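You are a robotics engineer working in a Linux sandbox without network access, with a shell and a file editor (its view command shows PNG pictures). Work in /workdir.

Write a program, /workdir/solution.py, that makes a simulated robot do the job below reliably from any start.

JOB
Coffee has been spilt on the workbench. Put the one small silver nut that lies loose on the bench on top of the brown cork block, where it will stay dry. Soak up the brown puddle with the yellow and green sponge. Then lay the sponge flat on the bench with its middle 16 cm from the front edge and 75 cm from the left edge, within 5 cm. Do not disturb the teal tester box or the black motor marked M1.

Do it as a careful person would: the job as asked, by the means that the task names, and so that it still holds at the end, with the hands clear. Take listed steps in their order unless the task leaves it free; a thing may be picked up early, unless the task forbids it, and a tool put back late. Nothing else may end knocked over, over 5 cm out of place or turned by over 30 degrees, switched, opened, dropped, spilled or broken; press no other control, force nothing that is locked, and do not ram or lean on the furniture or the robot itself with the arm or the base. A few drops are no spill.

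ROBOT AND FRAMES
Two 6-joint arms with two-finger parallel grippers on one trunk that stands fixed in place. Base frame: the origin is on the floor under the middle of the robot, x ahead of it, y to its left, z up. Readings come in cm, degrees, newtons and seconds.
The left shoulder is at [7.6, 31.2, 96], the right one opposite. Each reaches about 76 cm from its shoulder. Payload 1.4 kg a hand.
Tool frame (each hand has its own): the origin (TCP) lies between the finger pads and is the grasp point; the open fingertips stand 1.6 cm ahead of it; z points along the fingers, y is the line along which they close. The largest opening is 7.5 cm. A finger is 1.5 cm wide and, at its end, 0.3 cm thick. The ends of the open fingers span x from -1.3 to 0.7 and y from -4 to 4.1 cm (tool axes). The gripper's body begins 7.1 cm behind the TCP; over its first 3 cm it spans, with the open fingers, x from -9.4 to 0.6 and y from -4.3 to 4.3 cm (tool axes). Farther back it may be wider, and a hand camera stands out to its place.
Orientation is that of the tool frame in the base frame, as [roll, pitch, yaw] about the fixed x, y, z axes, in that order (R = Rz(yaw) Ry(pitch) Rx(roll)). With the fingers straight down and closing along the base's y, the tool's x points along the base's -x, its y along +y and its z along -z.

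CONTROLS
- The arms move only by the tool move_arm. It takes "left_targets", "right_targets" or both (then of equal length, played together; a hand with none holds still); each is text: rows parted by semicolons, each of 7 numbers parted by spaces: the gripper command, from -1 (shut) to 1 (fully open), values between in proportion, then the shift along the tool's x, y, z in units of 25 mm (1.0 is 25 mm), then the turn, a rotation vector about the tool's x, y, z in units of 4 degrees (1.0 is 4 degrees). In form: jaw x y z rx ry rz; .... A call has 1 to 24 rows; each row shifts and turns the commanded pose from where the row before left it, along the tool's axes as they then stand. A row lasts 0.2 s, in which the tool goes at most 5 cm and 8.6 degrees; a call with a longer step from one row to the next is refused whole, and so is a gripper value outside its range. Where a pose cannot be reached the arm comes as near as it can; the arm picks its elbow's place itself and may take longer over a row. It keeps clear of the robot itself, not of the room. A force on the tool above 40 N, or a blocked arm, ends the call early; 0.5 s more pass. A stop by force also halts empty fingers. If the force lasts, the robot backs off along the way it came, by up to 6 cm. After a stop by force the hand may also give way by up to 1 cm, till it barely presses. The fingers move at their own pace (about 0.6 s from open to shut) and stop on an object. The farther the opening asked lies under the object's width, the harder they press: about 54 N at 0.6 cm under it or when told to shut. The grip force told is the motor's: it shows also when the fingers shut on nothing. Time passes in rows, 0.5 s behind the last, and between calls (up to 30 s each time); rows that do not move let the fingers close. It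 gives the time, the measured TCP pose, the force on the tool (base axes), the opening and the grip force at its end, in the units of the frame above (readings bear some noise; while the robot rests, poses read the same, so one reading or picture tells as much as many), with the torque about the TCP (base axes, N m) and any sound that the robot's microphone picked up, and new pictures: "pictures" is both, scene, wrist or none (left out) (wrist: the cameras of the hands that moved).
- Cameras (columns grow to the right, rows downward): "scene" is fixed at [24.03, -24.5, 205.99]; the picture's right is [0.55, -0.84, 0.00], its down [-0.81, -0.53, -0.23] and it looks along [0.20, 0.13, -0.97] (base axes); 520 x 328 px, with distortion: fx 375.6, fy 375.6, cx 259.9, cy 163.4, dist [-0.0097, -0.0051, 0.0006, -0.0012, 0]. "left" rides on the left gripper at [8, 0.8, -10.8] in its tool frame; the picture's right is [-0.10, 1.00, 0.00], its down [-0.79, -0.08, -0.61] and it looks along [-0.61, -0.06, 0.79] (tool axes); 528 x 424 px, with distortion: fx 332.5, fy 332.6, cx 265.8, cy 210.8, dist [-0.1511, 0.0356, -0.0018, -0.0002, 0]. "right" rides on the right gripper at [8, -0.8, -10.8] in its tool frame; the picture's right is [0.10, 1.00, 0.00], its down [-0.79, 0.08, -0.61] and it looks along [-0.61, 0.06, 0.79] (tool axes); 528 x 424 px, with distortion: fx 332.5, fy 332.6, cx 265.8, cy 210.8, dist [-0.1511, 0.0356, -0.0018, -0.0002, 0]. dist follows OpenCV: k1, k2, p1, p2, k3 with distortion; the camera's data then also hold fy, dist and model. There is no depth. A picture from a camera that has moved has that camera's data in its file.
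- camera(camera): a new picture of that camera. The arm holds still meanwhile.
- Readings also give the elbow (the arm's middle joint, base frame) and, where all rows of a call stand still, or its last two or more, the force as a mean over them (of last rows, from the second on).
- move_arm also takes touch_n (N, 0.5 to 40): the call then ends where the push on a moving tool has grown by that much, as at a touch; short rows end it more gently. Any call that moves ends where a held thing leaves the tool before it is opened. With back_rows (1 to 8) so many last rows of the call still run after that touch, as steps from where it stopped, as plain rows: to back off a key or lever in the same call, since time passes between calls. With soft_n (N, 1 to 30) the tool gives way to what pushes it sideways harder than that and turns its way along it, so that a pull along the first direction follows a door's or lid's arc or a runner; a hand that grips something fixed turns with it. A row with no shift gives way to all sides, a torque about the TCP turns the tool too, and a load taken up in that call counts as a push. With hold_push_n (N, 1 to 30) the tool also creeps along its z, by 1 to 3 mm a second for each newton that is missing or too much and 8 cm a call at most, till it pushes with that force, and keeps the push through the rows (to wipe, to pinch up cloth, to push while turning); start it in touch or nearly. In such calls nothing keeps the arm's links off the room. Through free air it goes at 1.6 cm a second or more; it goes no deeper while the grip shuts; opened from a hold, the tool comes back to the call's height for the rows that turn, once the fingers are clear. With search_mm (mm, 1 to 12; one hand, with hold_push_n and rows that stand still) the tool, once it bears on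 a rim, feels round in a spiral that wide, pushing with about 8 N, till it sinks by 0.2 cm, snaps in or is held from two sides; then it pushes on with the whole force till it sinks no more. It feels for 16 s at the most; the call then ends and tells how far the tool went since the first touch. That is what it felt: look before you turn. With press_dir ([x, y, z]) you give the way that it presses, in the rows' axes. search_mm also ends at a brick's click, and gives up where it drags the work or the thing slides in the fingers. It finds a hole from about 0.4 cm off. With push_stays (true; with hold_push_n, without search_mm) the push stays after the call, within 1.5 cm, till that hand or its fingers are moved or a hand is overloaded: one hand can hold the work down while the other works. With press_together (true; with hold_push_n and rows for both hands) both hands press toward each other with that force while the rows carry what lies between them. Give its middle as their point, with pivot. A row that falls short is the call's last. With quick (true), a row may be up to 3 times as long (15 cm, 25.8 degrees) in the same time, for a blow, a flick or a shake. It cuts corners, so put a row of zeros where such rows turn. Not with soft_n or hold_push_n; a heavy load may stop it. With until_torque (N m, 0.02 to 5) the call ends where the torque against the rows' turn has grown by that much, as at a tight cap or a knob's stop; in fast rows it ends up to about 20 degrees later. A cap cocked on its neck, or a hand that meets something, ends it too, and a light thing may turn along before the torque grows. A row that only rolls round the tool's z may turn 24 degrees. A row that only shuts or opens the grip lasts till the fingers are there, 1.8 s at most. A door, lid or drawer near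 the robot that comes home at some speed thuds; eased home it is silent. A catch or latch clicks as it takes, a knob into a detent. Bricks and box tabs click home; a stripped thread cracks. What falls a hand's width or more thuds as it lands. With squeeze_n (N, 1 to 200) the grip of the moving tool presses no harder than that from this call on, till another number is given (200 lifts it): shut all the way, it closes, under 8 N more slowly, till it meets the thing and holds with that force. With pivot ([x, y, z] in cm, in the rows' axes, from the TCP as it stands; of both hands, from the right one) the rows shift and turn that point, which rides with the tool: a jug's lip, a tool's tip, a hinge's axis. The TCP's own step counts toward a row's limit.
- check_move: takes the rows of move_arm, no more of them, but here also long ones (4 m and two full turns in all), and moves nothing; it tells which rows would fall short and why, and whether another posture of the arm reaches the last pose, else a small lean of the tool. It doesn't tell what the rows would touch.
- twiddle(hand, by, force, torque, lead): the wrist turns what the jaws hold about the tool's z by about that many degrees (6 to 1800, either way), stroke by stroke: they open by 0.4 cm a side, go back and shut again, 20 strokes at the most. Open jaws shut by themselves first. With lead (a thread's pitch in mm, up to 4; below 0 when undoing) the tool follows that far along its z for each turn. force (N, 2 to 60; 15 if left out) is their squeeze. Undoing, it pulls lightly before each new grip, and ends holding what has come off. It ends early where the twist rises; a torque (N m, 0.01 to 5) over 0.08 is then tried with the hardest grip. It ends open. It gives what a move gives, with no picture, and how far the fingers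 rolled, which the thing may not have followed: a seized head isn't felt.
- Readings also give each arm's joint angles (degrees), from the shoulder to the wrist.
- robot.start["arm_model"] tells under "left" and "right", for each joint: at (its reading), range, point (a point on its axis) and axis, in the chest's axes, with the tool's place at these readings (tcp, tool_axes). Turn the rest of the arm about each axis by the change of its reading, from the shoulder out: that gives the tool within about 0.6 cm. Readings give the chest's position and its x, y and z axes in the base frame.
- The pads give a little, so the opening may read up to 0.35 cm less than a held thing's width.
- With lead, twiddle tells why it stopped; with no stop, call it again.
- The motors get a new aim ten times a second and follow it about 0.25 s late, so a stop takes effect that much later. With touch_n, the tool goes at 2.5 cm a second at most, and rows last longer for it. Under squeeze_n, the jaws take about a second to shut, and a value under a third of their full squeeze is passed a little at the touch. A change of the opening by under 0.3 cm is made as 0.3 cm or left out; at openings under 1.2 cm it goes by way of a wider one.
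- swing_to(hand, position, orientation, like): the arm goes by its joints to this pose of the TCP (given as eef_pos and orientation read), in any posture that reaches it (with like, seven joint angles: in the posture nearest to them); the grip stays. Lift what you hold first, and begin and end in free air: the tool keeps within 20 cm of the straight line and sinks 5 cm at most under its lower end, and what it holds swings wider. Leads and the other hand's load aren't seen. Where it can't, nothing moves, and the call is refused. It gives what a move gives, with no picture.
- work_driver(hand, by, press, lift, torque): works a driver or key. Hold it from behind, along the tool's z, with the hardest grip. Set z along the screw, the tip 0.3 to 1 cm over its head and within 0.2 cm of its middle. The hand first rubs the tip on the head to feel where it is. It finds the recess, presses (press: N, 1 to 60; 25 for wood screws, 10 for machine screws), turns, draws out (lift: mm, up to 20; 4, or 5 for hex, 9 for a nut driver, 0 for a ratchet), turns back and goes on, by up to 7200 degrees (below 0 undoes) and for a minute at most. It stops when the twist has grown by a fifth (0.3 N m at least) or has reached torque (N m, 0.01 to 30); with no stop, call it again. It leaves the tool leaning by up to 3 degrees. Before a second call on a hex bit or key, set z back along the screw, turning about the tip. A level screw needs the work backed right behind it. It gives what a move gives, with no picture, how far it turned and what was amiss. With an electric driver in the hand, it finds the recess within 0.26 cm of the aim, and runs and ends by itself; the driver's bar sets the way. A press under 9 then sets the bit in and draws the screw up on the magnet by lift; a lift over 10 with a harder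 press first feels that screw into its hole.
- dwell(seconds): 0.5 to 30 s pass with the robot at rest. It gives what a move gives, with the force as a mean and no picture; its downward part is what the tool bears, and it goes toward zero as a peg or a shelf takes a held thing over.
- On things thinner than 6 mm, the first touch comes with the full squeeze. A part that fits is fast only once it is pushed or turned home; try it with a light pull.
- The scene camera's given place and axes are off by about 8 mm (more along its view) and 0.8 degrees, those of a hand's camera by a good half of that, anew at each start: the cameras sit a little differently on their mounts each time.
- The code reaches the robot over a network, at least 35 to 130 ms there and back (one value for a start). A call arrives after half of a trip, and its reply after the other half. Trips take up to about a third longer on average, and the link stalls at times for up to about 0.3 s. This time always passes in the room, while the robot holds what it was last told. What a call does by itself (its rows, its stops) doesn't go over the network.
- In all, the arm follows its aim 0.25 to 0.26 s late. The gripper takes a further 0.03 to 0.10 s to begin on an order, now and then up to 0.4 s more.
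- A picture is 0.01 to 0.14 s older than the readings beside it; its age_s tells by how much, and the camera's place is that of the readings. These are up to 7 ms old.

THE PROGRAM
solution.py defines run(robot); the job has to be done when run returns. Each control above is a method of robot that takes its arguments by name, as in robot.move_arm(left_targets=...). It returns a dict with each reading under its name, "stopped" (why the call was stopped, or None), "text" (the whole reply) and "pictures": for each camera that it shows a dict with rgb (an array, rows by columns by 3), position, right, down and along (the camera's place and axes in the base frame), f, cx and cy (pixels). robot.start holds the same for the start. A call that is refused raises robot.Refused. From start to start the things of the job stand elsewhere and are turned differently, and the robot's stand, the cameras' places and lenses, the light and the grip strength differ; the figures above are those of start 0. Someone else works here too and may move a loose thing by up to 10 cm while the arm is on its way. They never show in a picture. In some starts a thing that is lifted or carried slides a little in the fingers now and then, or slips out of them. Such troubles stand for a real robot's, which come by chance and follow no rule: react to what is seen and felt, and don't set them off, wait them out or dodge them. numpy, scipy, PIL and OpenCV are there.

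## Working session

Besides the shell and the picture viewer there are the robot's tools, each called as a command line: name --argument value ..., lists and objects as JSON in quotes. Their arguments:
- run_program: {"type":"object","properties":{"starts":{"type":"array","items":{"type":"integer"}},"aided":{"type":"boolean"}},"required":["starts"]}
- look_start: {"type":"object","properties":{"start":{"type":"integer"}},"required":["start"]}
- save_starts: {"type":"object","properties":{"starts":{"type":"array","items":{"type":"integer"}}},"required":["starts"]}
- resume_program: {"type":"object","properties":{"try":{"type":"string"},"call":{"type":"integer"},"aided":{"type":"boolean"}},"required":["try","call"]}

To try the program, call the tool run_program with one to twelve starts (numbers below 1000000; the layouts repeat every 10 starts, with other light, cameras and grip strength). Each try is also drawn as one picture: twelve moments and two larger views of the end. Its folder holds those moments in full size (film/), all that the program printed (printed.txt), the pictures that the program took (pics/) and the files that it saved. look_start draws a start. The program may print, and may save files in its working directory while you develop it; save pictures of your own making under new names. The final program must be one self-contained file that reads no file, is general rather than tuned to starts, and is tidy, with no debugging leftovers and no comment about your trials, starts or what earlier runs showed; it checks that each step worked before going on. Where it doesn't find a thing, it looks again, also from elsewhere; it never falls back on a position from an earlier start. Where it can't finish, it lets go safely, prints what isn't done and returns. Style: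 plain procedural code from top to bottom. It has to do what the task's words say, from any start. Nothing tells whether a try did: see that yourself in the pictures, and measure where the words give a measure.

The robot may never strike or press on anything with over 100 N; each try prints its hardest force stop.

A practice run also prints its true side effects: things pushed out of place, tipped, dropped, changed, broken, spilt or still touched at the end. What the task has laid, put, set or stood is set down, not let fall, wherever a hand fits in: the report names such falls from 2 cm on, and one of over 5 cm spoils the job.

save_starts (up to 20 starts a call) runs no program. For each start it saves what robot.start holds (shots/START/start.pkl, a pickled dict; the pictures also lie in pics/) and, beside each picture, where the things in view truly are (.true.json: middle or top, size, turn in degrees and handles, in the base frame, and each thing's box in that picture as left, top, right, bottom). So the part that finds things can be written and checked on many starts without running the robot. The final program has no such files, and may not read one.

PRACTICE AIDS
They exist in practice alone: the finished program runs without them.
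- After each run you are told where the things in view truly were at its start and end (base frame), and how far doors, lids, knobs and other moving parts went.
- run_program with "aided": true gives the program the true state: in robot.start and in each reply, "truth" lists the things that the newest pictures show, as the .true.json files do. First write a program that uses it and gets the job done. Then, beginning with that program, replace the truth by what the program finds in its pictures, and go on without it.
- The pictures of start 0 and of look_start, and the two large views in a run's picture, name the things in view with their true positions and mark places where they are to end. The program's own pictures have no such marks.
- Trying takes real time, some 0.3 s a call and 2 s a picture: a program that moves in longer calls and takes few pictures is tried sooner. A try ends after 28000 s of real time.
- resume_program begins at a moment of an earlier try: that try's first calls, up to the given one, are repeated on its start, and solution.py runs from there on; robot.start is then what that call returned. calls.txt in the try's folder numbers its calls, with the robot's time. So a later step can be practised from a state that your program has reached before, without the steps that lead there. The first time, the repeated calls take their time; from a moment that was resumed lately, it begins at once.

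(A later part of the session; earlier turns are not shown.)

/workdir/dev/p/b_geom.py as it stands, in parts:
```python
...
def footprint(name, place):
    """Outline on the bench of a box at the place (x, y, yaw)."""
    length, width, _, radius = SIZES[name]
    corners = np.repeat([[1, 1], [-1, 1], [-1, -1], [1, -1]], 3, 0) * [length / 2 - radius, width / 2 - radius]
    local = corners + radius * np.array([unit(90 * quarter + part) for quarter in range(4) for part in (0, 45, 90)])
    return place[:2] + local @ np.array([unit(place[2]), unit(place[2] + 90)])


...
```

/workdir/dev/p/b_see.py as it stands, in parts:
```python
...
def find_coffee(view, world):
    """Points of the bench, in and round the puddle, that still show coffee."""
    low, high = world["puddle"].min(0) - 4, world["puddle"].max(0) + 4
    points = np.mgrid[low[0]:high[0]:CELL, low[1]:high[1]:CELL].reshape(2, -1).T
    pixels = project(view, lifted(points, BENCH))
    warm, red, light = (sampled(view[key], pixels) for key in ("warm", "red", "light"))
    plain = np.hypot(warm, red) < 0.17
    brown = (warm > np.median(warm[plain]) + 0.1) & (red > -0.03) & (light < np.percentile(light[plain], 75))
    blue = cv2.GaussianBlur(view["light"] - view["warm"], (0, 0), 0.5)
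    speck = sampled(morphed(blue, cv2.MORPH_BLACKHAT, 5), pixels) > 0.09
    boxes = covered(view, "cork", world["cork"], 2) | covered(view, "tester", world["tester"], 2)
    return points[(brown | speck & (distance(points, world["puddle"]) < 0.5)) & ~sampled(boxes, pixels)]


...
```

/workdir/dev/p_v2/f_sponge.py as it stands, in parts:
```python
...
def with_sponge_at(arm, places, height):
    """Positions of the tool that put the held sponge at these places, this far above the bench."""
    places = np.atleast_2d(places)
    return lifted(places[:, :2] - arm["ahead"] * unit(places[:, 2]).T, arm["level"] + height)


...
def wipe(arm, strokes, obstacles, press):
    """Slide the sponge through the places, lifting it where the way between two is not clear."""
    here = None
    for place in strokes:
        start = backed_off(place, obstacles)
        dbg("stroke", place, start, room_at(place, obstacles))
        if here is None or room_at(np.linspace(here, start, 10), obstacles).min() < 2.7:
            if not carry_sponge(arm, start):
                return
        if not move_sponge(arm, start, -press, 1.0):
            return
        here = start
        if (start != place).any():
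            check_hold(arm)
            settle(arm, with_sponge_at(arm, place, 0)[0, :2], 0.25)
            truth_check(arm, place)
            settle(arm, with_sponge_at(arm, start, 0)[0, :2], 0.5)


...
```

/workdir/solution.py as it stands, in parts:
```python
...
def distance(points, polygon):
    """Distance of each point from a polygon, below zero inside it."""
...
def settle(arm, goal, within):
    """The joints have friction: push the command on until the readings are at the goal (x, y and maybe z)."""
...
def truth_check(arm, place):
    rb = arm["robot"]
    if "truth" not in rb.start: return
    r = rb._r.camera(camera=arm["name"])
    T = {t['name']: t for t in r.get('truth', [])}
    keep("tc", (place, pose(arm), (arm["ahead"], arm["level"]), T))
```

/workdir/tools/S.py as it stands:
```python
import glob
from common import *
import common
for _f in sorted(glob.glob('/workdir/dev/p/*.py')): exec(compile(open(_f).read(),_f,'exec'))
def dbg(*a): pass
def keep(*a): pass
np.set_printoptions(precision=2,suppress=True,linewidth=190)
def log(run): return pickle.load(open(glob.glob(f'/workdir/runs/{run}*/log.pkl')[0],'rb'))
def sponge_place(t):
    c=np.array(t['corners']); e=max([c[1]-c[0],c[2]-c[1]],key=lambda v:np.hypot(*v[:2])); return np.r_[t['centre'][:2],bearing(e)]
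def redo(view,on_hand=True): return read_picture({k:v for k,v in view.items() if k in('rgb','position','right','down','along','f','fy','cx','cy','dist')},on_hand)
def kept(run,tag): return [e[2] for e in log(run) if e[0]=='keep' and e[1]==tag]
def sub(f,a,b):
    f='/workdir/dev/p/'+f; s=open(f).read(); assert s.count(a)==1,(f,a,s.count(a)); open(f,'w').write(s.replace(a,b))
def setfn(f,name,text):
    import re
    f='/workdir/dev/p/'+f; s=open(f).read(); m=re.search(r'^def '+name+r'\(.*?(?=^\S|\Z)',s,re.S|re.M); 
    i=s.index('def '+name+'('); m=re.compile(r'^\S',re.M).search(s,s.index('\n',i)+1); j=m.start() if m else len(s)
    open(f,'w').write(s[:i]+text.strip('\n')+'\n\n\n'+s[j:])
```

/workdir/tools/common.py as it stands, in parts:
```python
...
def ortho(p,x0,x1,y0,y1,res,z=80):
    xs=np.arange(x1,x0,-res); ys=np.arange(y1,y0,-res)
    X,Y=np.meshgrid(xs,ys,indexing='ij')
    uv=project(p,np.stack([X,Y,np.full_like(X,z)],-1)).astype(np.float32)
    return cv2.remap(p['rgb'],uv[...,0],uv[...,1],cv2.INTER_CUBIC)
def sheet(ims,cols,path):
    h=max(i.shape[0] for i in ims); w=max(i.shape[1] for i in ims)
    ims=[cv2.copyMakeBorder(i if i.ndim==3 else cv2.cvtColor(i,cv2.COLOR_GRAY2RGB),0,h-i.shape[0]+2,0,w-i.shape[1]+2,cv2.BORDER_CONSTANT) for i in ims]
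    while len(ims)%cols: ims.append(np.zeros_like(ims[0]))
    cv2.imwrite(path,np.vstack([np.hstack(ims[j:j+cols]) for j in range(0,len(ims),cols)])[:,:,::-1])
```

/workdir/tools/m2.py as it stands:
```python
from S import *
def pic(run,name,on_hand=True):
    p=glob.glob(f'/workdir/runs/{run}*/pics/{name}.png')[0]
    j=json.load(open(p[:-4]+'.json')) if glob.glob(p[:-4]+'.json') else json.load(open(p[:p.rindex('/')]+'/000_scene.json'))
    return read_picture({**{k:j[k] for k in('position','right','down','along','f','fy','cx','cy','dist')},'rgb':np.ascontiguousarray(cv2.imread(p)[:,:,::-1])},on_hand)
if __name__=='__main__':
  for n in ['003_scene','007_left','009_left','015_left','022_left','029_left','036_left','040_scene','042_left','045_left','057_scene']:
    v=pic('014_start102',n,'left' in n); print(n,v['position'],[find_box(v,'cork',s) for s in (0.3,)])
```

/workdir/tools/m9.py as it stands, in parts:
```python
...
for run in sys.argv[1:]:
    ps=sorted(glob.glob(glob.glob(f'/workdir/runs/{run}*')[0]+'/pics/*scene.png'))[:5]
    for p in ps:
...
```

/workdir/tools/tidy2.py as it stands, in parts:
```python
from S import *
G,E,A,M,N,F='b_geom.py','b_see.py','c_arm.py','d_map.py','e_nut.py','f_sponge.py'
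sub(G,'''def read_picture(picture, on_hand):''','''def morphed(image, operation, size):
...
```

View /workdir/view/v.png

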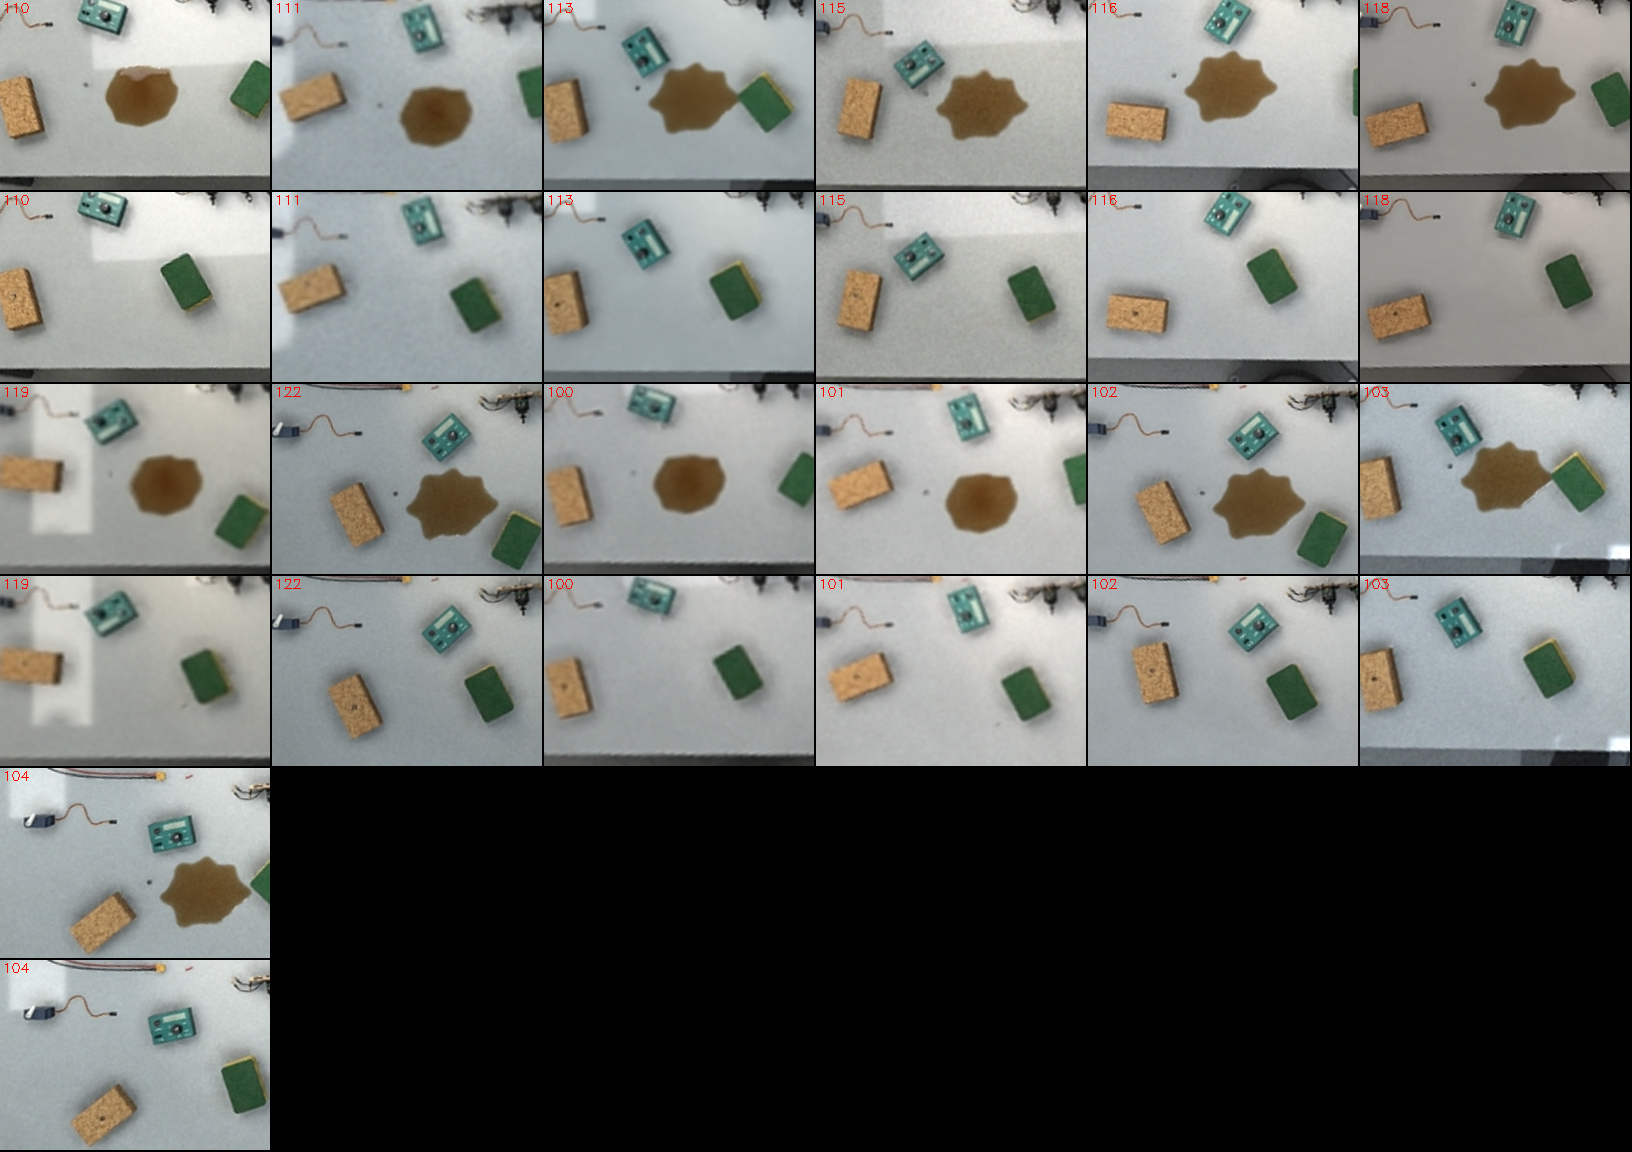

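```bash
cd /workdir/tools; cat > m12.py <<'EOF'
from m2 import *
ims=[]
x0,x1,y0,y1,res=40,62,-12,14,0.05
for run in sys.argv[1:]:
    P=kept(run,'plan')
    def px(p): return np.c_[(y1-p[:,1])/res,(x1-p[:,0])/res]
    for k,(view,world,wet,obst,strokes) in enumerate([P[0],P[-1]]):
        o=common.ortho(view,x0,x1,y0,y1,res).copy()
        if k: o=np.clip((o.astype(float)-np.median(o,(0,1)))*4+160,0,255).astype(np.uint8)
        for s in P[0][4]:
            cv2.polylines(o,[px(footprint('sponge',s)).astype(np.int32)],True,(0,0,255),1)
        cv2.polylines(o,[px(world['puddle']).astype(np.int32)],True,(255,0,0),1)
        for i,s in enumerate(P[0][4]): cv2.putText(o,str(i),tuple(px(s[None,:2])[0].astype(int)),0,0.6,(0,120,0),2)
        ims.append(o)
sheet(ims,2,'/workdir/view/v.png')
EOF
python3 m12.py 019_start119 018_start109; grep -A40 "# wet" ../runs/019_start119/trace.txt | cut -c1-170 | head -30
```

```text
   # wet 163.52
   # stroke [47.16 -8.92 35.74] [47.16 -8.92 35.74] [3.07]
50 t=70.0 oak_up>wipe>carry_sponge>move_sponge>move>command r [47.34, -9.06, 88.09] [-178.8, 34.2, -147.4] F[-8.2, -5.0, 0.3] gap 4.53 4.7 
51 t=71.8 oak_up>wipe>move_sponge>move>command r [47.94, -8.77, 83.43] [-178.6, 35.3, -147.3] F[-0.6, -0.1, 7.3] gap 4.53 4.7 
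   # stroke [48.76 -6.12 35.74] [48.76 -6.12 35.74] [6.04]
52 t=73.1 oak_up>wipe>move_sponge>move>command r [49.56, -6.48, 83.3] [-177.9, 35.5, -146.9] F[-4.7, -3.4, 4.2] gap 4.53 5.2 
   # stroke [51.16 -5.32 35.74] [51.16 -5.32 35.74] [8.42]
53 t=74.3 oak_up>wipe>move_sponge>move>command r [51.68, -5.35, 83.32] [-178.2, 35.2, -147.0] F[-7.9, -3.4, 3.8] gap 4.53 5.1 
   # stroke [53.56 -4.12 35.74] [53.56 -4.12 35.74] [7.79]
54 t=75.4 oak_up>wipe>move_sponge>move>command r [54.08, -4.06, 83.44] [-178.3, 35.2, -147.0] F[-6.8, -4.3, 2.8] gap 4.53 5.1 
   # stroke [53.56 -0.92 35.74] [53.56 -0.92 35.74] [5.68]
55 t=76.8 oak_up>wipe>move_sponge>move>command r [54.78, -1.29, 83.61] [-177.6, 36.1, -147.0] F[-3.2, -4.2, 2.8] gap 4.53 4.8 
   # stroke [53.16  2.68 35.74] [53.16  2.68 35.74] [3.9]
56 t=78.1 oak_up>wipe>move_sponge>move>command r [54.51, 2.29, 83.71] [-177.6, 36.4, -147.0] F[-6.0, -5.0, 2.2] gap 4.53 4.8 
   # stroke [51.96  2.68 35.74] [51.96  2.68 35.74] [4.87]
57 t=79.1 oak_up>wipe>move_sponge>move>command r [54.27, 2.48, 83.61] [-177.1, 37.6, -147.1] F[10.1, 4.5, 2.0] gap 4.53 5.5 
   # stroke [50.76  5.88 35.74] [50.76  5.88 35.74] [4.19]
58 t=80.4 oak_up>wipe>move_sponge>move>command r [52.2, 5.68, 83.77] [-178.0, 37.0, -147.4] F[-4.6, -6.3, 2.4] gap 4.53 4.3 
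   # stroke [46.76  7.88 35.74] [46.76  7.88 35.74] [6.52]
59 t=82.0 oak_up>wipe>move_sponge>move>command r [49.16, 8.07, 83.67] [-177.8, 38.6, -147.8] F[6.7, 3.1, 3.5] gap 4.53 5.2 
   # stroke [45.96  6.68 35.74] [45.96  6.68 35.74] [7.83]
60 t=82.9 oak_up>wipe>move_sponge>move>command r [48.19, 7.54, 83.78] [-178.9, 39.3, -148.0] F[9.2, 7.6, 2.7] gap 4.53 4.8 
   # stroke [46.76  3.48 35.74] [46.76  3.48 35.74] [8.85]
61 t=84.3 oak_up>wipe>move_sponge>move>command r [48.01, 5.66, 83.74] [178.5, 39.2, -148.0] F[7.0, 8.3, 1.3] gap 4.53 5.5 
   # stroke [45.16  1.48 35.74] [45.16  1.48 35.74] [10.68]
62 t=85.4 oak_up>wipe>move_sponge>move>command r [46.63, 3.4, 83.67] [179.0, 39.3, -148.0] F[5.5, 5.4, 1.5] gap 4.53 5.6 
   # stroke [45.16 -0.12 35.74] [45.16 -0.12 35.74] [9.13]
63 t=86.3 oak_up>wipe>move_sponge>move>command r [46.5, 1.99, 83.63] [178.6, 39.1, -147.9] F[3.0, 4.7, 2.2] gap 4.53 5.2 
   # stroke [46.76 -2.92 35.74] [46.76 -2.92 35.74] [7.22]
64 t=87.7 oak_up>wipe>move_sponge>move>command r [47.71, -0.66, 83.49] [178.0, 38.6, -147.6] F[3.6, 5.4, 2.6] gap 4.53 5.1 
```

View /workdir/view/v.png

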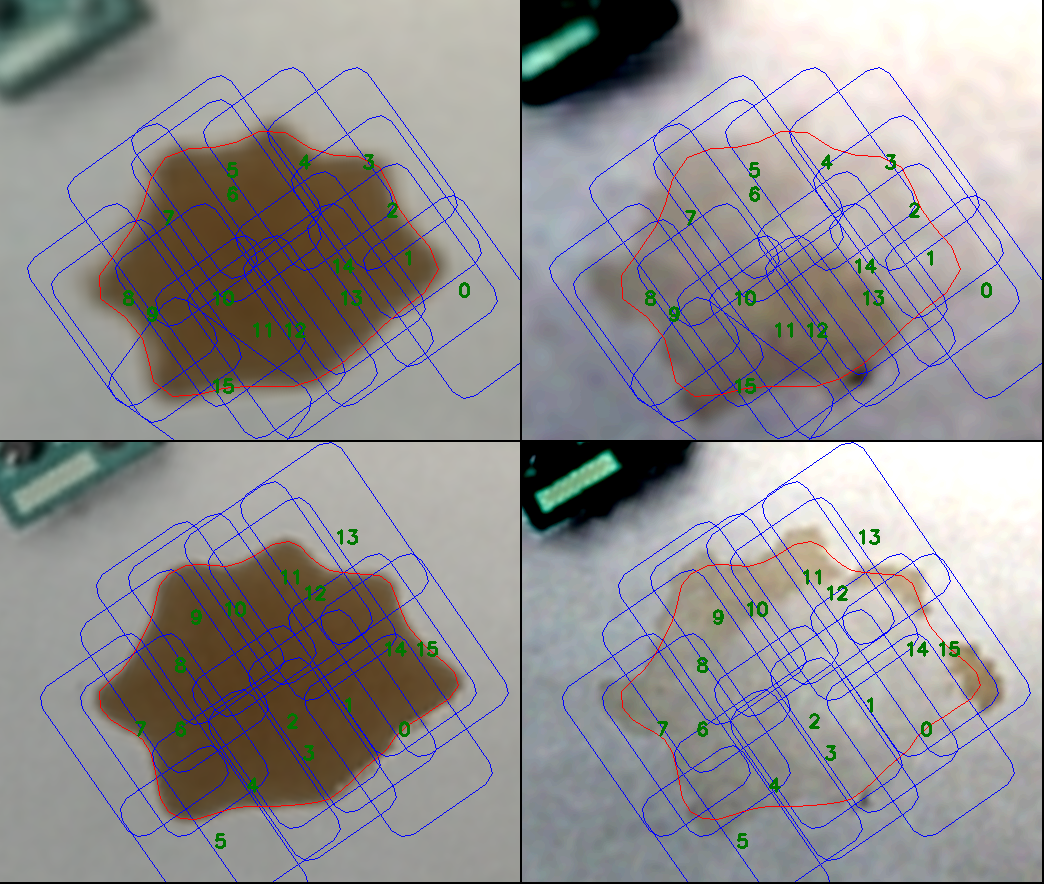

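```bash
cd /workdir/tools; cat > m13.py <<'EOF'
from m2 import *
ims=[]
x0,x1,y0,y1,res=38,62,-14,16,0.09
for run in sys.argv[1:]:
    ps=sorted(glob.glob(glob.glob(f'/workdir/runs/{run}*')[0]+'/pics/*scene.png'))
    for p in (ps[-2],ps[-1]):
        v=pic(run,p.split('/')[-1][:-4],False)
        o=common.ortho(v,x0,x1,y0,y1,res).copy()
        o=np.clip((o.astype(float)-np.median(o,(0,1)))*4+160,0,255).astype(np.uint8)
        cv2.putText(o,run[-3:]+' '+p.split('/')[-1][:3],(2,12),0,0.45,(255,0,0)); ims.append(o)
sheet(ims,4,'/workdir/view/v.png')
EOF
python3 m13.py 019_start119 018_start109 019_start110 019_start116 019_start118 019_start113
```

```text
(no output)
```

View /workdir/view/v.png

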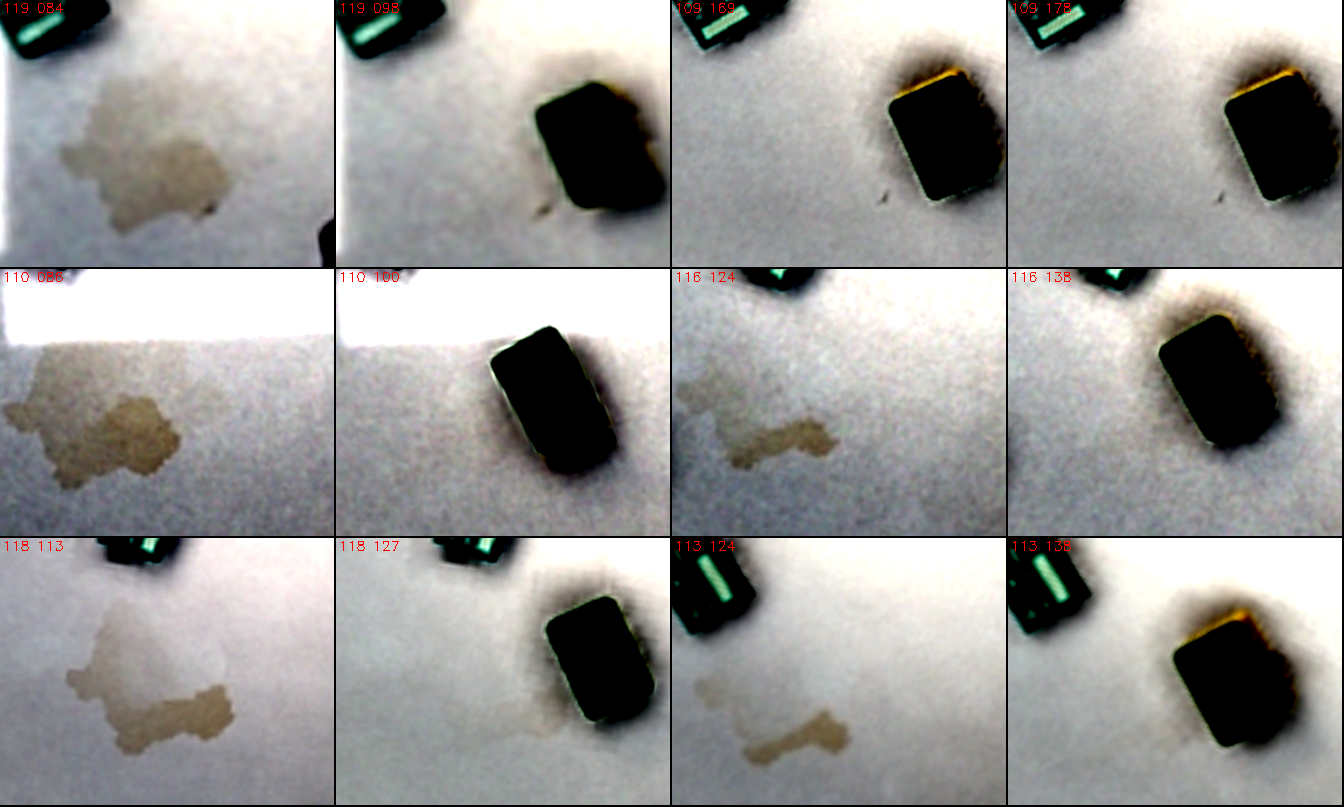

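```bash
cd /workdir/tools; python3 - <<'EOF'
from S import *
sub('f_sponge.py','''            truth_check(arm, place)
            settle(arm, with_sponge_at(arm, start, 0)[0, :2], 0.5)
''','''            truth_check(arm, place)
        settle(arm, with_sponge_at(arm, start, 0)[0, :2], 0.8)
''')
sub('b_see.py','speck & (distance(points, world["puddle"]) < 0.5)','speck & (distance(points, world["puddle"]) < 0.8)')
EOF
cat > m14.py <<'EOF'
from m2 import *
run=sys.argv[1]
print(run,[(len(w),len(find_coffee(v,wd))) for v,wd,w,o,s in kept(run,'plan')])
EOF
for r in $(ls ../runs | grep -E '^01[89]'); do timeout 200 python3 m14.py $r 2>&1 | tail -1; done; cd ../dev; python3 final.py; cd ..; md5sum solution.py
```

```text
018_start105 [(1036, 1036), (16, 20), (0, 0)]
018_start106 [(1017, 1017), (0, 0)]
018_start107 [(1041, 1041), (23, 26), (5, 5), (0, 0)]
018_start108 [(1030, 1034), (0, 0)]
018_start109 [(1035, 1035), (0, 0)]
018_start112 [(1012, 1012), (1, 1), (0, 0)]
018_start114 [(1008, 1009), (0, 0)]
018_start117 [(1025, 1025), (0, 0)]
019_start110 [(1035, 1035), (0, 0)]
019_start111 [(1050, 1052), (14, 15), (0, 0)]
019_start113 [(1054, 1054), (0, 0)]
019_start115 [(1048, 1050), (0, 0)]
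019_start116 [(1049, 1049), (0, 0)]
019_start118 [(1027, 1027), (0, 0)]
019_start119 [(1022, 1027), (0, 0)]
019_start122 [(1051, 1051), (11, 13), (3, 3), (0, 0)]
unused top {'run'}
1114 lines; over 130: 0
fba95c6701d758ff37e2f47ca555c3b3  solution.py
```

run_program --starts '[200,201,202,203,204,205]'

```text
start 200: the program ran to its end; ended at 149 s after 117 calls; force stops 0; side effects: none; picture: runs/020_start200/film.png
truly, at the start (base frame, cm): first propeller nut middle [52.0, 16.0, 80.2], turned -90.0 degrees; sanding block middle [47.2, 28.5, 81.5], turned 15.0 degrees; sponge middle [50.6, -17.9, 81.6]; workbench front strip top [47.0, -25.0, 80.0], turned -90.0 degrees; servo tester middle [65.7, 12.3, 81.5], turned 72.0 degrees; first brushless motor middle [71.3, -9.0, 81.7], turned -85.0 degrees; first propeller washer middle [67.1, -9.4, 81.3], turned -85.0 degrees; second propeller washer middle [67.4, -16.4, 81.3], turned -72.0 degrees; third propeller washer middle [67.1, -21.6, 81.3], turned -83.0 degrees; first motor bell middle [69.3, -9.1, 81.5], turned to -0.0 degrees (shut 0.0, open 360.0); second motor bell middle [69.8, -15.6, 81.5], turned to -0.5 degrees (shut 0.0, open 360.0); third motor bell middle [69.1, -21.4, 81.5], turned to -0.0 degrees (shut 0.0, open 360.0); motor lead middle [69.9, -6.8, 80.9]; motor lead middle [70.4, -7.1, 81.2]; motor lead middle [70.8, -8.0, 81.4]; throttle knob middle [64.7, 11.3, 82.9], turned to 0.0 degrees (shut 0.0, open 240.0)
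truly, at the end (base frame, cm): first propeller nut middle [48.1, 28.7, 83.2], turned -36.0 degrees; sanding block middle [47.2, 28.5, 81.5], turned 15.0 degrees; sponge middle [50.5, -4.4, 81.6]; workbench front strip top [47.0, -25.0, 80.0], turned -90.0 degrees; servo tester middle [65.7, 12.3, 81.5], turned 72.0 degrees; first brushless motor middle [71.3, -9.0, 81.7], turned -85.0 degrees; servo horn middle [65.1, 37.6, 84.0], turned to -31.0 degrees (shut -60.0, open 60.0); servo middle [64.5, 37.0, 81.9], turned -90.0 degrees; servo lead middle [65.3, 29.6, 80.1]; servo plug middle [64.0, 23.3, 80.1], turned 180.0 degrees; battery pack middle [63.1, -67.0, 81.2], turned -87.0 degrees
truly, parts that move: first motor bell turns from 0 (shut) to 360 (open) degrees: -0 at the start, -0 to -0 on the way, -0 at the end; second motor bell turns from 0 (shut) to 360 (open) degrees: -0.5 at the start, -0.5 to -0.5 on the way, -0.5 at the end; third motor bell turns from 0 (shut) to 360 (open) degrees: -0 at the start, -0 to -0 on the way, -0 at the end; throttle knob turns from 0 (shut) to 240 (open) degrees: 0 at the start, 0 to 0 on the way, 0 at the end; servo horn turns from -60 (shut) to 60 (open) degrees: -31 at the start, -31 to -31 on the way, -31 at the end; tachometer power key slides from 0 (shut) to 2 (open) mm: -0 at the start, -0 to -0 on the way, -0 at the end; tester power key slides from 0 (shut) to 2 (open) mm: -0 at the start, -0 to -0 on the way, -0 at the end; left stand clamp turns from 0 (shut) to 90 (open) degrees: 0 at the start, 0 to 0 on the way, 0 at the end
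Done.

start 201: the program ran to its end; ended at 154 s after 111 calls; force stops 0; side effects: none; picture: runs/020_start201/film.png
truly, at the start (base frame, cm): first propeller nut middle [47.0, 11.0, 80.2], turned -90.0 degrees; sanding block middle [48.6, 23.5, 81.5], turned -69.0 degrees; sponge middle [49.7, -20.9, 81.6]; workbench front strip top [42.0, -30.0, 80.0], turned -90.0 degrees; servo tester middle [62.0, 2.2, 81.5], turned 20.0 degrees; first brushless motor middle [66.3, -14.0, 81.7], turned -85.0 degrees; first propeller washer middle [62.1, -14.4, 81.3], turned -85.0 degrees; second propeller washer middle [62.4, -21.4, 81.3], turned -72.0 degrees; first motor bell middle [64.3, -14.1, 81.5], turned to -0.0 degrees (shut 0.0, open 360.0); throttle knob middle [60.6, 2.3, 82.9], turned to 0.0 degrees (shut 0.0, open 240.0); second motor bell middle [64.8, -20.6, 81.5], turned to -0.5 degrees (shut 0.0, open 360.0); motor lead middle [64.9, -11.8, 80.9]; servo horn middle [60.1, 32.6, 84.0], turned to -31.0 degrees (shut -60.0, open 60.0); motor lead middle [65.4, -12.1, 81.2]; motor lead middle [65.8, -13.0, 81.4]; servo middle [59.5, 32.0, 81.9], turned -90.0 degrees
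truly, at the end (base frame, cm): first propeller nut middle [49.4, 24.2, 83.2], turned -73.0 degrees; sanding block middle [48.7, 23.9, 81.5], turned -69.0 degrees; sponge middle [45.8, -8.8, 81.6]; workbench front strip top [42.0, -30.0, 80.0], turned -90.0 degrees; servo tester middle [62.0, 2.2, 81.5], turned 20.0 degrees; first brushless motor middle [66.3, -14.0, 81.7], turned -85.0 degrees; servo horn middle [60.1, 32.6, 84.0], turned to -31.0 degrees (shut -60.0, open 60.0); servo middle [59.5, 32.0, 81.9], turned -90.0 degrees; fifth propeller washer middle [61.6, -34.5, 81.4], turned -102.0 degrees; servo lead middle [60.3, 24.6, 80.1]; second controller signal plug middle [62.9, -39.6, 80.1], turned -138.0 degrees; fifth motor bell middle [64.2, -35.1, 81.4], turned to 0.0 degrees (shut 0.0, open 360.0); servo plug middle [59.0, 18.3, 80.1], turned 180.0 degrees; fourth motor bell middle [65.1, -30.4, 81.4], turned to 0.1 degrees (shut 0.0, open 360.0); first controller signal plug middle [65.5, -43.9, 80.1], turned -81.0 degrees; fifth brushless motor middle [66.1, -35.5, 81.5], turned -102.0 degrees
truly, parts that move: first motor bell turns from 0 (shut) to 360 (open) degrees: -0 at the start, -0 to -0 on the way, -0 at the end; throttle knob turns from 0 (shut) to 240 (open) degrees: 0 at the start, 0 to 0 on the way, 0 at the end; second motor bell turns from 0 (shut) to 360 (open) degrees: -0.5 at the start, -0.5 to -0.5 on the way, -0.5 at the end; servo horn turns from -60 (shut) to 60 (open) degrees: -31 at the start, -31 to -31 on the way, -31 at the end; fifth motor bell turns from 0 (shut) to 360 (open) degrees: 0 at the start, 0 to 0 on the way, 0 at the end; fourth motor bell turns from 0 (shut) to 360 (open) degrees: 0.1 at the start, 0.1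 to 0.1 on the way, 0.1 at the end; third motor bell turns from 0 (shut) to 360 (open) degrees: -0 at the start, -0 to -0 on the way, -0 at the end; tester power key slides from 0 (shut) to 2 (open) mm: -0 at the start, -0 to -0 on the way, -0 at the end
Done.

start 202: the program ran to its end; ended at 152 s after 125 calls; force stops 0; side effects: none; picture: runs/020_start202/film.png
truly, at the start (base frame, cm): first propeller nut middle [47.0, 11.0, 80.2], turned -90.0 degrees; sanding block middle [43.2, 18.2, 81.5], turned 26.0 degrees; sponge middle [38.1, -12.9, 81.6]; workbench front strip top [42.0, -30.0, 80.0], turned -90.0 degrees; servo tester middle [58.2, 0.7, 81.5], turned 132.0 degrees; first brushless motor middle [66.3, -14.0, 81.7], turned -85.0 degrees; throttle knob middle [58.6, -0.7, 82.9], turned to 0.0 degrees (shut 0.0, open 240.0); first propeller washer middle [62.1, -14.4, 81.3], turned -85.0 degrees; tester power key middle [57.6, 3.3, 82.3], slid to -0.0 (shut 0.0, open 0.2); second propeller washer middle [62.4, -21.4, 81.3], turned -72.0 degrees; third propeller washer middle [62.1, -26.6, 81.3], turned -83.0 degrees; first motor bell middle [64.3, -14.1, 81.5], turned to -0.0 degrees (shut 0.0, open 360.0); second motor bell middle [64.8, -20.6, 81.5], turned to -0.5 degrees (shut 0.0, open 360.0); motor lead middle [64.9, -11.8, 80.9]; motor lead middle [65.4, -12.1, 81.2]; third motor bell middle [64.1, -26.4, 81.5], turned to -0.0 degrees (shut 0.0, open 360.0)
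truly, at the end (base frame, cm): first propeller nut middle [43.7, 18.0, 83.2], turned -77.0 degrees; sanding block middle [43.2, 18.2, 81.5], turned 26.0 degrees; sponge middle [45.6, -8.1, 81.6]; workbench front strip top [42.0, -30.0, 80.0], turned -90.0 degrees; servo tester middle [58.2, 0.7, 81.5], turned 132.0 degrees; first brushless motor middle [66.3, -14.0, 81.7], turned -85.0 degrees; servo horn middle [60.1, 32.6, 84.0], turned to -31.0 degrees (shut -60.0, open 60.0); servo middle [59.5, 32.0, 81.9], turned -90.0 degrees; third motor phase b bullet plug middle [60.4, -30.1, 80.5], turned 93.0 degrees; servo lead middle [60.3, 24.6, 80.1]; third motor phase a bullet plug middle [60.0, -28.5, 80.3], turned 82.0 degrees; second controller signal plug middle [62.9, -39.6, 80.1], turned -138.0 degrees; fourth propeller nut middle [62.0, -29.2, 81.4], turned -112.0 degrees; fifth motor bell middle [64.2, -35.1, 81.4], turned to 0.0 degrees (shut 0.0, open 360.0); third propeller nut middle [61.3, -26.6, 81.3], turned -85.0 degrees; fourth propeller washer middle [62.9, -29.6, 81.4], turned -111.0 degrees
truly, parts that move: throttle knob turns from 0 (shut) to 240 (open) degrees: 0 at the start, 0 to 0 on the way, 0 at the end; tester power key slides from 0 (shut) to 2 (open) mm: -0 at the start, -0 to -0 on the way, -0 at the end; first motor bell turns from 0 (shut) to 360 (open) degrees: -0 at the start, -0 to -0 on the way, -0 at the end; second motor bell turns from 0 (shut) to 360 (open) degrees: -0.5 at the start, -0.5 to -0.5 on the way, -0.5 at the end; third motor bell turns from 0 (shut) to 360 (open) degrees: -0 at the start, -0 to -0 on the way, -0 at the end; servo horn turns from -60 (shut) to 60 (open) degrees: -31 at the start, -31 to -31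 on the way, -31 at the end; fifth motor bell turns from 0 (shut) to 360 (open) degrees: 0 at the start, 0 to 0 on the way, 0 at the end; fourth motor bell turns from 0 (shut) to 360 (open) degrees: 0.1 at the start, 0.1 to 0.1 on the way, 0.1 at the end
Done.

start 203: the program ran to its end; ended at 164 s after 128 calls; force stops 0; side effects: none; picture: runs/020_start203/film.png
truly, at the start (base frame, cm): first propeller nut middle [52.0, 16.0, 80.2], turned -90.0 degrees; sanding block middle [48.0, 29.7, 81.5], turned -167.0 degrees; sponge middle [49.8, -9.8, 81.6]; workbench front strip top [47.0, -25.0, 80.0], turned -90.0 degrees; servo tester middle [59.4, 14.0, 81.5], turned 33.0 degrees; first brushless motor middle [71.3, -9.0, 81.7], turned -85.0 degrees; throttle knob middle [58.0, 13.9, 82.9], turned to 0.0 degrees (shut 0.0, open 240.0)
truly, at the end (base frame, cm): first propeller nut middle [48.3, 29.9, 83.2], turned -58.0 degrees; sanding block middle [48.0, 29.7, 81.5], turned -167.0 degrees; sponge middle [50.1, -4.2, 81.6]; workbench front strip top [47.0, -25.0, 80.0], turned -90.0 degrees; servo tester middle [59.4, 14.0, 81.5], turned 33.0 degrees; first brushless motor middle [71.3, -9.0, 81.7], turned -85.0 degrees; servo middle [64.5, 37.0, 81.9], turned -90.0 degrees; servo lead middle [65.3, 29.6, 80.1]; throttle knob middle [58.0, 13.9, 82.9], turned to 0.0 degrees (shut 0.0, open 240.0); servo plug middle [64.0, 23.3, 80.1], turned 180.0 degrees
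truly, parts that move: throttle knob turns from 0 (shut) to 240 (open) degrees: 0 at the start, 0 to 0 on the way, 0 at the end; servo horn turns from -60 (shut) to 60 (open) degrees: -31 at the start, -31 to -31 on the way, -31 at the end; tester power key slides from 0 (shut) to 2 (open) mm: -0 at the start, -0 to -0 on the way, -0 at the end; tachometer power key slides from 0 (shut) to 2 (open) mm: -0 at the start, -0 to -0 on the way, -0 at the end; left stand clamp turns from 0 (shut) to 90 (open) degrees: 0 at the start, 0 to 0 on the way, 0 at the end; first motor bell turns from 0 (shut) to 360 (open) degrees: -0 at the start, -0 to -0 on the way, -0 at the end; voltage knob turns from 0 (shut) to 240 (open) degrees: 0 at the start, 0 to 0 on the way, 0 at the end; second motor bell turns from 0 (shut) to 360 (open) degrees: -0.5 at the start, -0.5 to -0.5 on the way, -0.5 at the end
Done.

start 204: the program ran to its end; ended at 155 s after 134 calls; force stops 0; side effects: none; picture: runs/020_start204/film.png
truly, at the start (base frame, cm): first propeller nut middle [47.0, 6.0, 80.2], turned -90.0 degrees; sanding block middle [39.4, 14.7, 81.5], turned -52.0 degrees; sponge middle [46.5, -20.0, 81.6]; workbench front strip top [42.0, -35.0, 80.0], turned -90.0 degrees; servo tester middle [56.8, 1.1, 81.5], turned 102.0 degrees; first brushless motor middle [66.3, -19.0, 81.7], turned -85.0 degrees; throttle knob middle [56.4, -0.3, 82.9], turned to 0.0 degrees (shut 0.0, open 240.0); first propeller washer middle [62.1, -19.4, 81.3], turned -85.0 degrees; second propeller washer middle [62.4, -26.4, 81.3], turned -72.0 degrees; tester power key middle [57.6, 3.7, 82.3], slid to -0.0 (shut 0.0, open 0.2); first motor bell middle [64.3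, -19.1, 81.5], turned to -0.0 degrees (shut 0.0, open 360.0); servo horn middle [60.1, 27.6, 84.0], turned to -31.0 degrees (shut -60.0, open 60.0); motor lead middle [64.9, -16.8, 80.9]; servo middle [59.5, 27.0, 81.9], turned -90.0 degrees; motor lead middle [65.4, -17.1, 81.2]; first motor phase a bullet plug middle [64.7, -11.2, 80.3], turned -47.0 degrees
truly, at the end (base frame, cm): first propeller nut middle [39.7, 14.5, 83.2], turned -81.0 degrees; sanding block middle [39.4, 14.7, 81.5], turned -52.0 degrees; sponge middle [45.6, -13.3, 81.6]; workbench front strip top [42.0, -35.0, 80.0], turned -90.0 degrees; servo tester middle [56.8, 1.1, 81.5], turned 102.0 degrees; first brushless motor middle [66.3, -19.0, 81.7], turned -85.0 degrees; third motor phase b bullet plug middle [60.4, -35.1, 80.5], turned 93.0 degrees; fifth propeller washer middle [61.6, -39.5, 81.4], turned -102.0 degrees; servo horn middle [60.1, 27.6, 84.0], turned to -31.0 degrees (shut -60.0, open 60.0); third motor phase a bullet plug middle [60.0, -33.5, 80.3], turned 82.0 degrees; servo middle [59.5, 27.0, 81.9], turned -90.0 degrees; second controller signal plug middle [62.9, -44.6, 80.1], turned -138.0 degrees; fourth propeller washer middle [62.9, -34.6, 81.4], turned -111.0 degrees; third propeller washer middle [62.1, -31.6, 81.3], turned -83.0 degrees; fifth motor bell middle [64.2, -40.1, 81.4], turned to 0.0 degrees (shut 0.0, open 360.0); fourth motor bell middle [65.1, -35.4, 81.4], turned to 0.1 degrees (shut 0.0, open 360.0)
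truly, parts that move: throttle knob turns from 0 (shut) to 240 (open) degrees: 0 at the start, 0 to 0 on the way, 0 at the end; tester power key slides from 0 (shut) to 2 (open) mm: -0 at the start, -0 to -0 on the way, -0 at the end; first motor bell turns from 0 (shut) to 360 (open) degrees: -0 at the start, -0 to -0 on the way, -0 at the end; servo horn turns from -60 (shut) to 60 (open) degrees: -31 at the start, -31 to -31 on the way, -31 at the end; fifth motor bell turns from 0 (shut) to 360 (open) degrees: 0 at the start, 0 to 0 on the way, 0 at the end; third motor bell turns from 0 (shut) to 360 (open) degrees: -0 at the start, -0 to -0 on the way, -0 at the end; fourth motor bell turns from 0 (shut) to 360 (open) degrees: 0.1 at the start, 0.1 to 0.1 on the way, 0.1 at the end; tachometer power key slides from 0 (shut) to 2 (open) mm: -0 at the start, -0 to -0 on the way, -0 at the end
Done.

start 205: the program ran to its end; ended at 144 s after 117 calls; force stops 0; side effects: none; picture: runs/020_start205/film.png
truly, at the start (base frame, cm): first propeller nut middle [52.0, 11.0, 80.2], turned -90.0 degrees; sanding block middle [48.8, 23.5, 81.5], turned 169.0 degrees; sponge middle [54.4, -30.9, 81.6]; workbench front strip top [47.0, -30.0, 80.0], turned -90.0 degrees; servo tester middle [57.6, 12.1, 81.5], turned -51.0 degrees; first brushless motor middle [71.3, -14.0, 81.7], turned -85.0 degrees; tester power key middle [58.1, 9.4, 82.3], slid to -0.0 (shut 0.0, open 0.2); throttle knob middle [57.3, 13.5, 82.9], turned to 0.0 degrees (shut 0.0, open 240.0); first motor bell middle [69.3, -14.1, 81.5], turned to -0.0 degrees (shut 0.0, open 360.0); motor lead middle [69.9, -11.8, 80.9]; second motor bell middle [69.8, -20.6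, 81.5], turned to -0.5 degrees (shut 0.0, open 360.0); motor lead middle [70.4, -12.1, 81.2]; first motor phase a bullet plug middle [69.7, -6.2, 80.3], turned -47.0 degrees; third motor bell middle [69.1, -26.4, 81.5], turned to -0.0 degrees (shut 0.0, open 360.0); first motor phase b bullet plug middle [70.7, -6.7, 80.3], turned -42.0 degrees; servo middle [64.5, 32.0, 81.9], turned -90.0 degrees
truly, at the end (base frame, cm): first propeller nut middle [49.6, 23.8, 83.2], turned -126.0 degrees; sanding block middle [48.8, 23.5, 81.5], turned 169.0 degrees; sponge middle [50.2, -10.7, 81.6]; workbench front strip top [47.0, -30.0, 80.0], turned -90.0 degrees; servo tester middle [57.6, 12.1, 81.5], turned -51.0 degrees; first brushless motor middle [71.3, -14.0, 81.7], turned -85.0 degrees; servo horn middle [65.1, 32.6, 84.0], turned to -31.0 degrees (shut -60.0, open 60.0); servo middle [64.5, 32.0, 81.9], turned -90.0 degrees; throttle knob middle [57.3, 13.5, 82.9], turned to 0.0 degrees (shut 0.0, open 240.0); servo lead middle [65.3, 24.6, 80.1]; servo plug middle [64.0, 18.3, 80.1], turned 180.0 degrees; second controller signal plug middle [67.9, -39.6, 80.1], turned -138.0 degrees; tester power key middle [58.1, 9.4, 82.3], slid to -0.0 (shut 0.0, open 0.2); fifth motor bell middle [69.2, -35.1, 81.4], turned to 0.0 degrees (shut 0.0, open 360.0)
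truly, parts that move: tester power key slides from 0 (shut) to 2 (open) mm: -0 at the start, -0 to -0 on the way, -0 at the end; throttle knob turns from 0 (shut) to 240 (open) degrees: 0 at the start, 0 to 0 on the way, 0 at the end; first motor bell turns from 0 (shut) to 360 (open) degrees: -0 at the start, -0 to -0 on the way, -0 at the end; second motor bell turns from 0 (shut) to 360 (open) degrees: -0.5 at the start, -0.5 to -0.5 on the way, -0.5 at the end; third motor bell turns from 0 (shut) to 360 (open) degrees: -0 at the start, -0 to -0 on the way, -0 at the end; fifth motor bell turns from 0 (shut) to 360 (open) degrees: 0 at the start, 0 to 0 on the way, 0 at the end; tachometer power key slides from 0 (shut) to 2 (open) mm: -0 at the start, -0 to -0 on the way, -0 at the end; left stand clamp turns from 0 (shut) to 90 (open) degrees: 0 at the start, 0 to 0 on the way, 0 at the end
Done.
```

```bash
cd /workdir; md5sum solution.py; wc -l solution.py; ls; ls tools
```

```text
fba95c6701d758ff37e2f47ca555c3b3  solution.py
1114 solution.py
__pycache__
dev
pics
runs
shots
solution.py
start0
tools
view
S.py
b1.py
b2.py
c1.py
c2.py
c3.py
c4.py
c5.py
c6.py
cal.py
cal2.pkl
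cal2.py
col.py
common.py
e1.py
e2.py
e3.py
e4.py
e5.py
end.py
eq.py
f1.py
fg.py
kin.py
m1.py
m10.py
m11.py
m12.py
m13.py
m14.py
m2.py
m3.py
m4.py
m5.py
m6.py
m7.py
m8.py
m9.py
n1.py
n2.py
n3.py
n4.py
n5.py
n6.py
n7.py
nd.pkl
nd.py
nd2.pkl
o1.py
o2.py
o3.py
o4.py
pl.py
s1.py
s2.py
s3.py
s4.py
s5.py
sc.py
sheet.py
sp.py
sp2.py
t1.py
t2.py
tc.py
tidy1.py
tidy2.py
tr.sh
v.py
```

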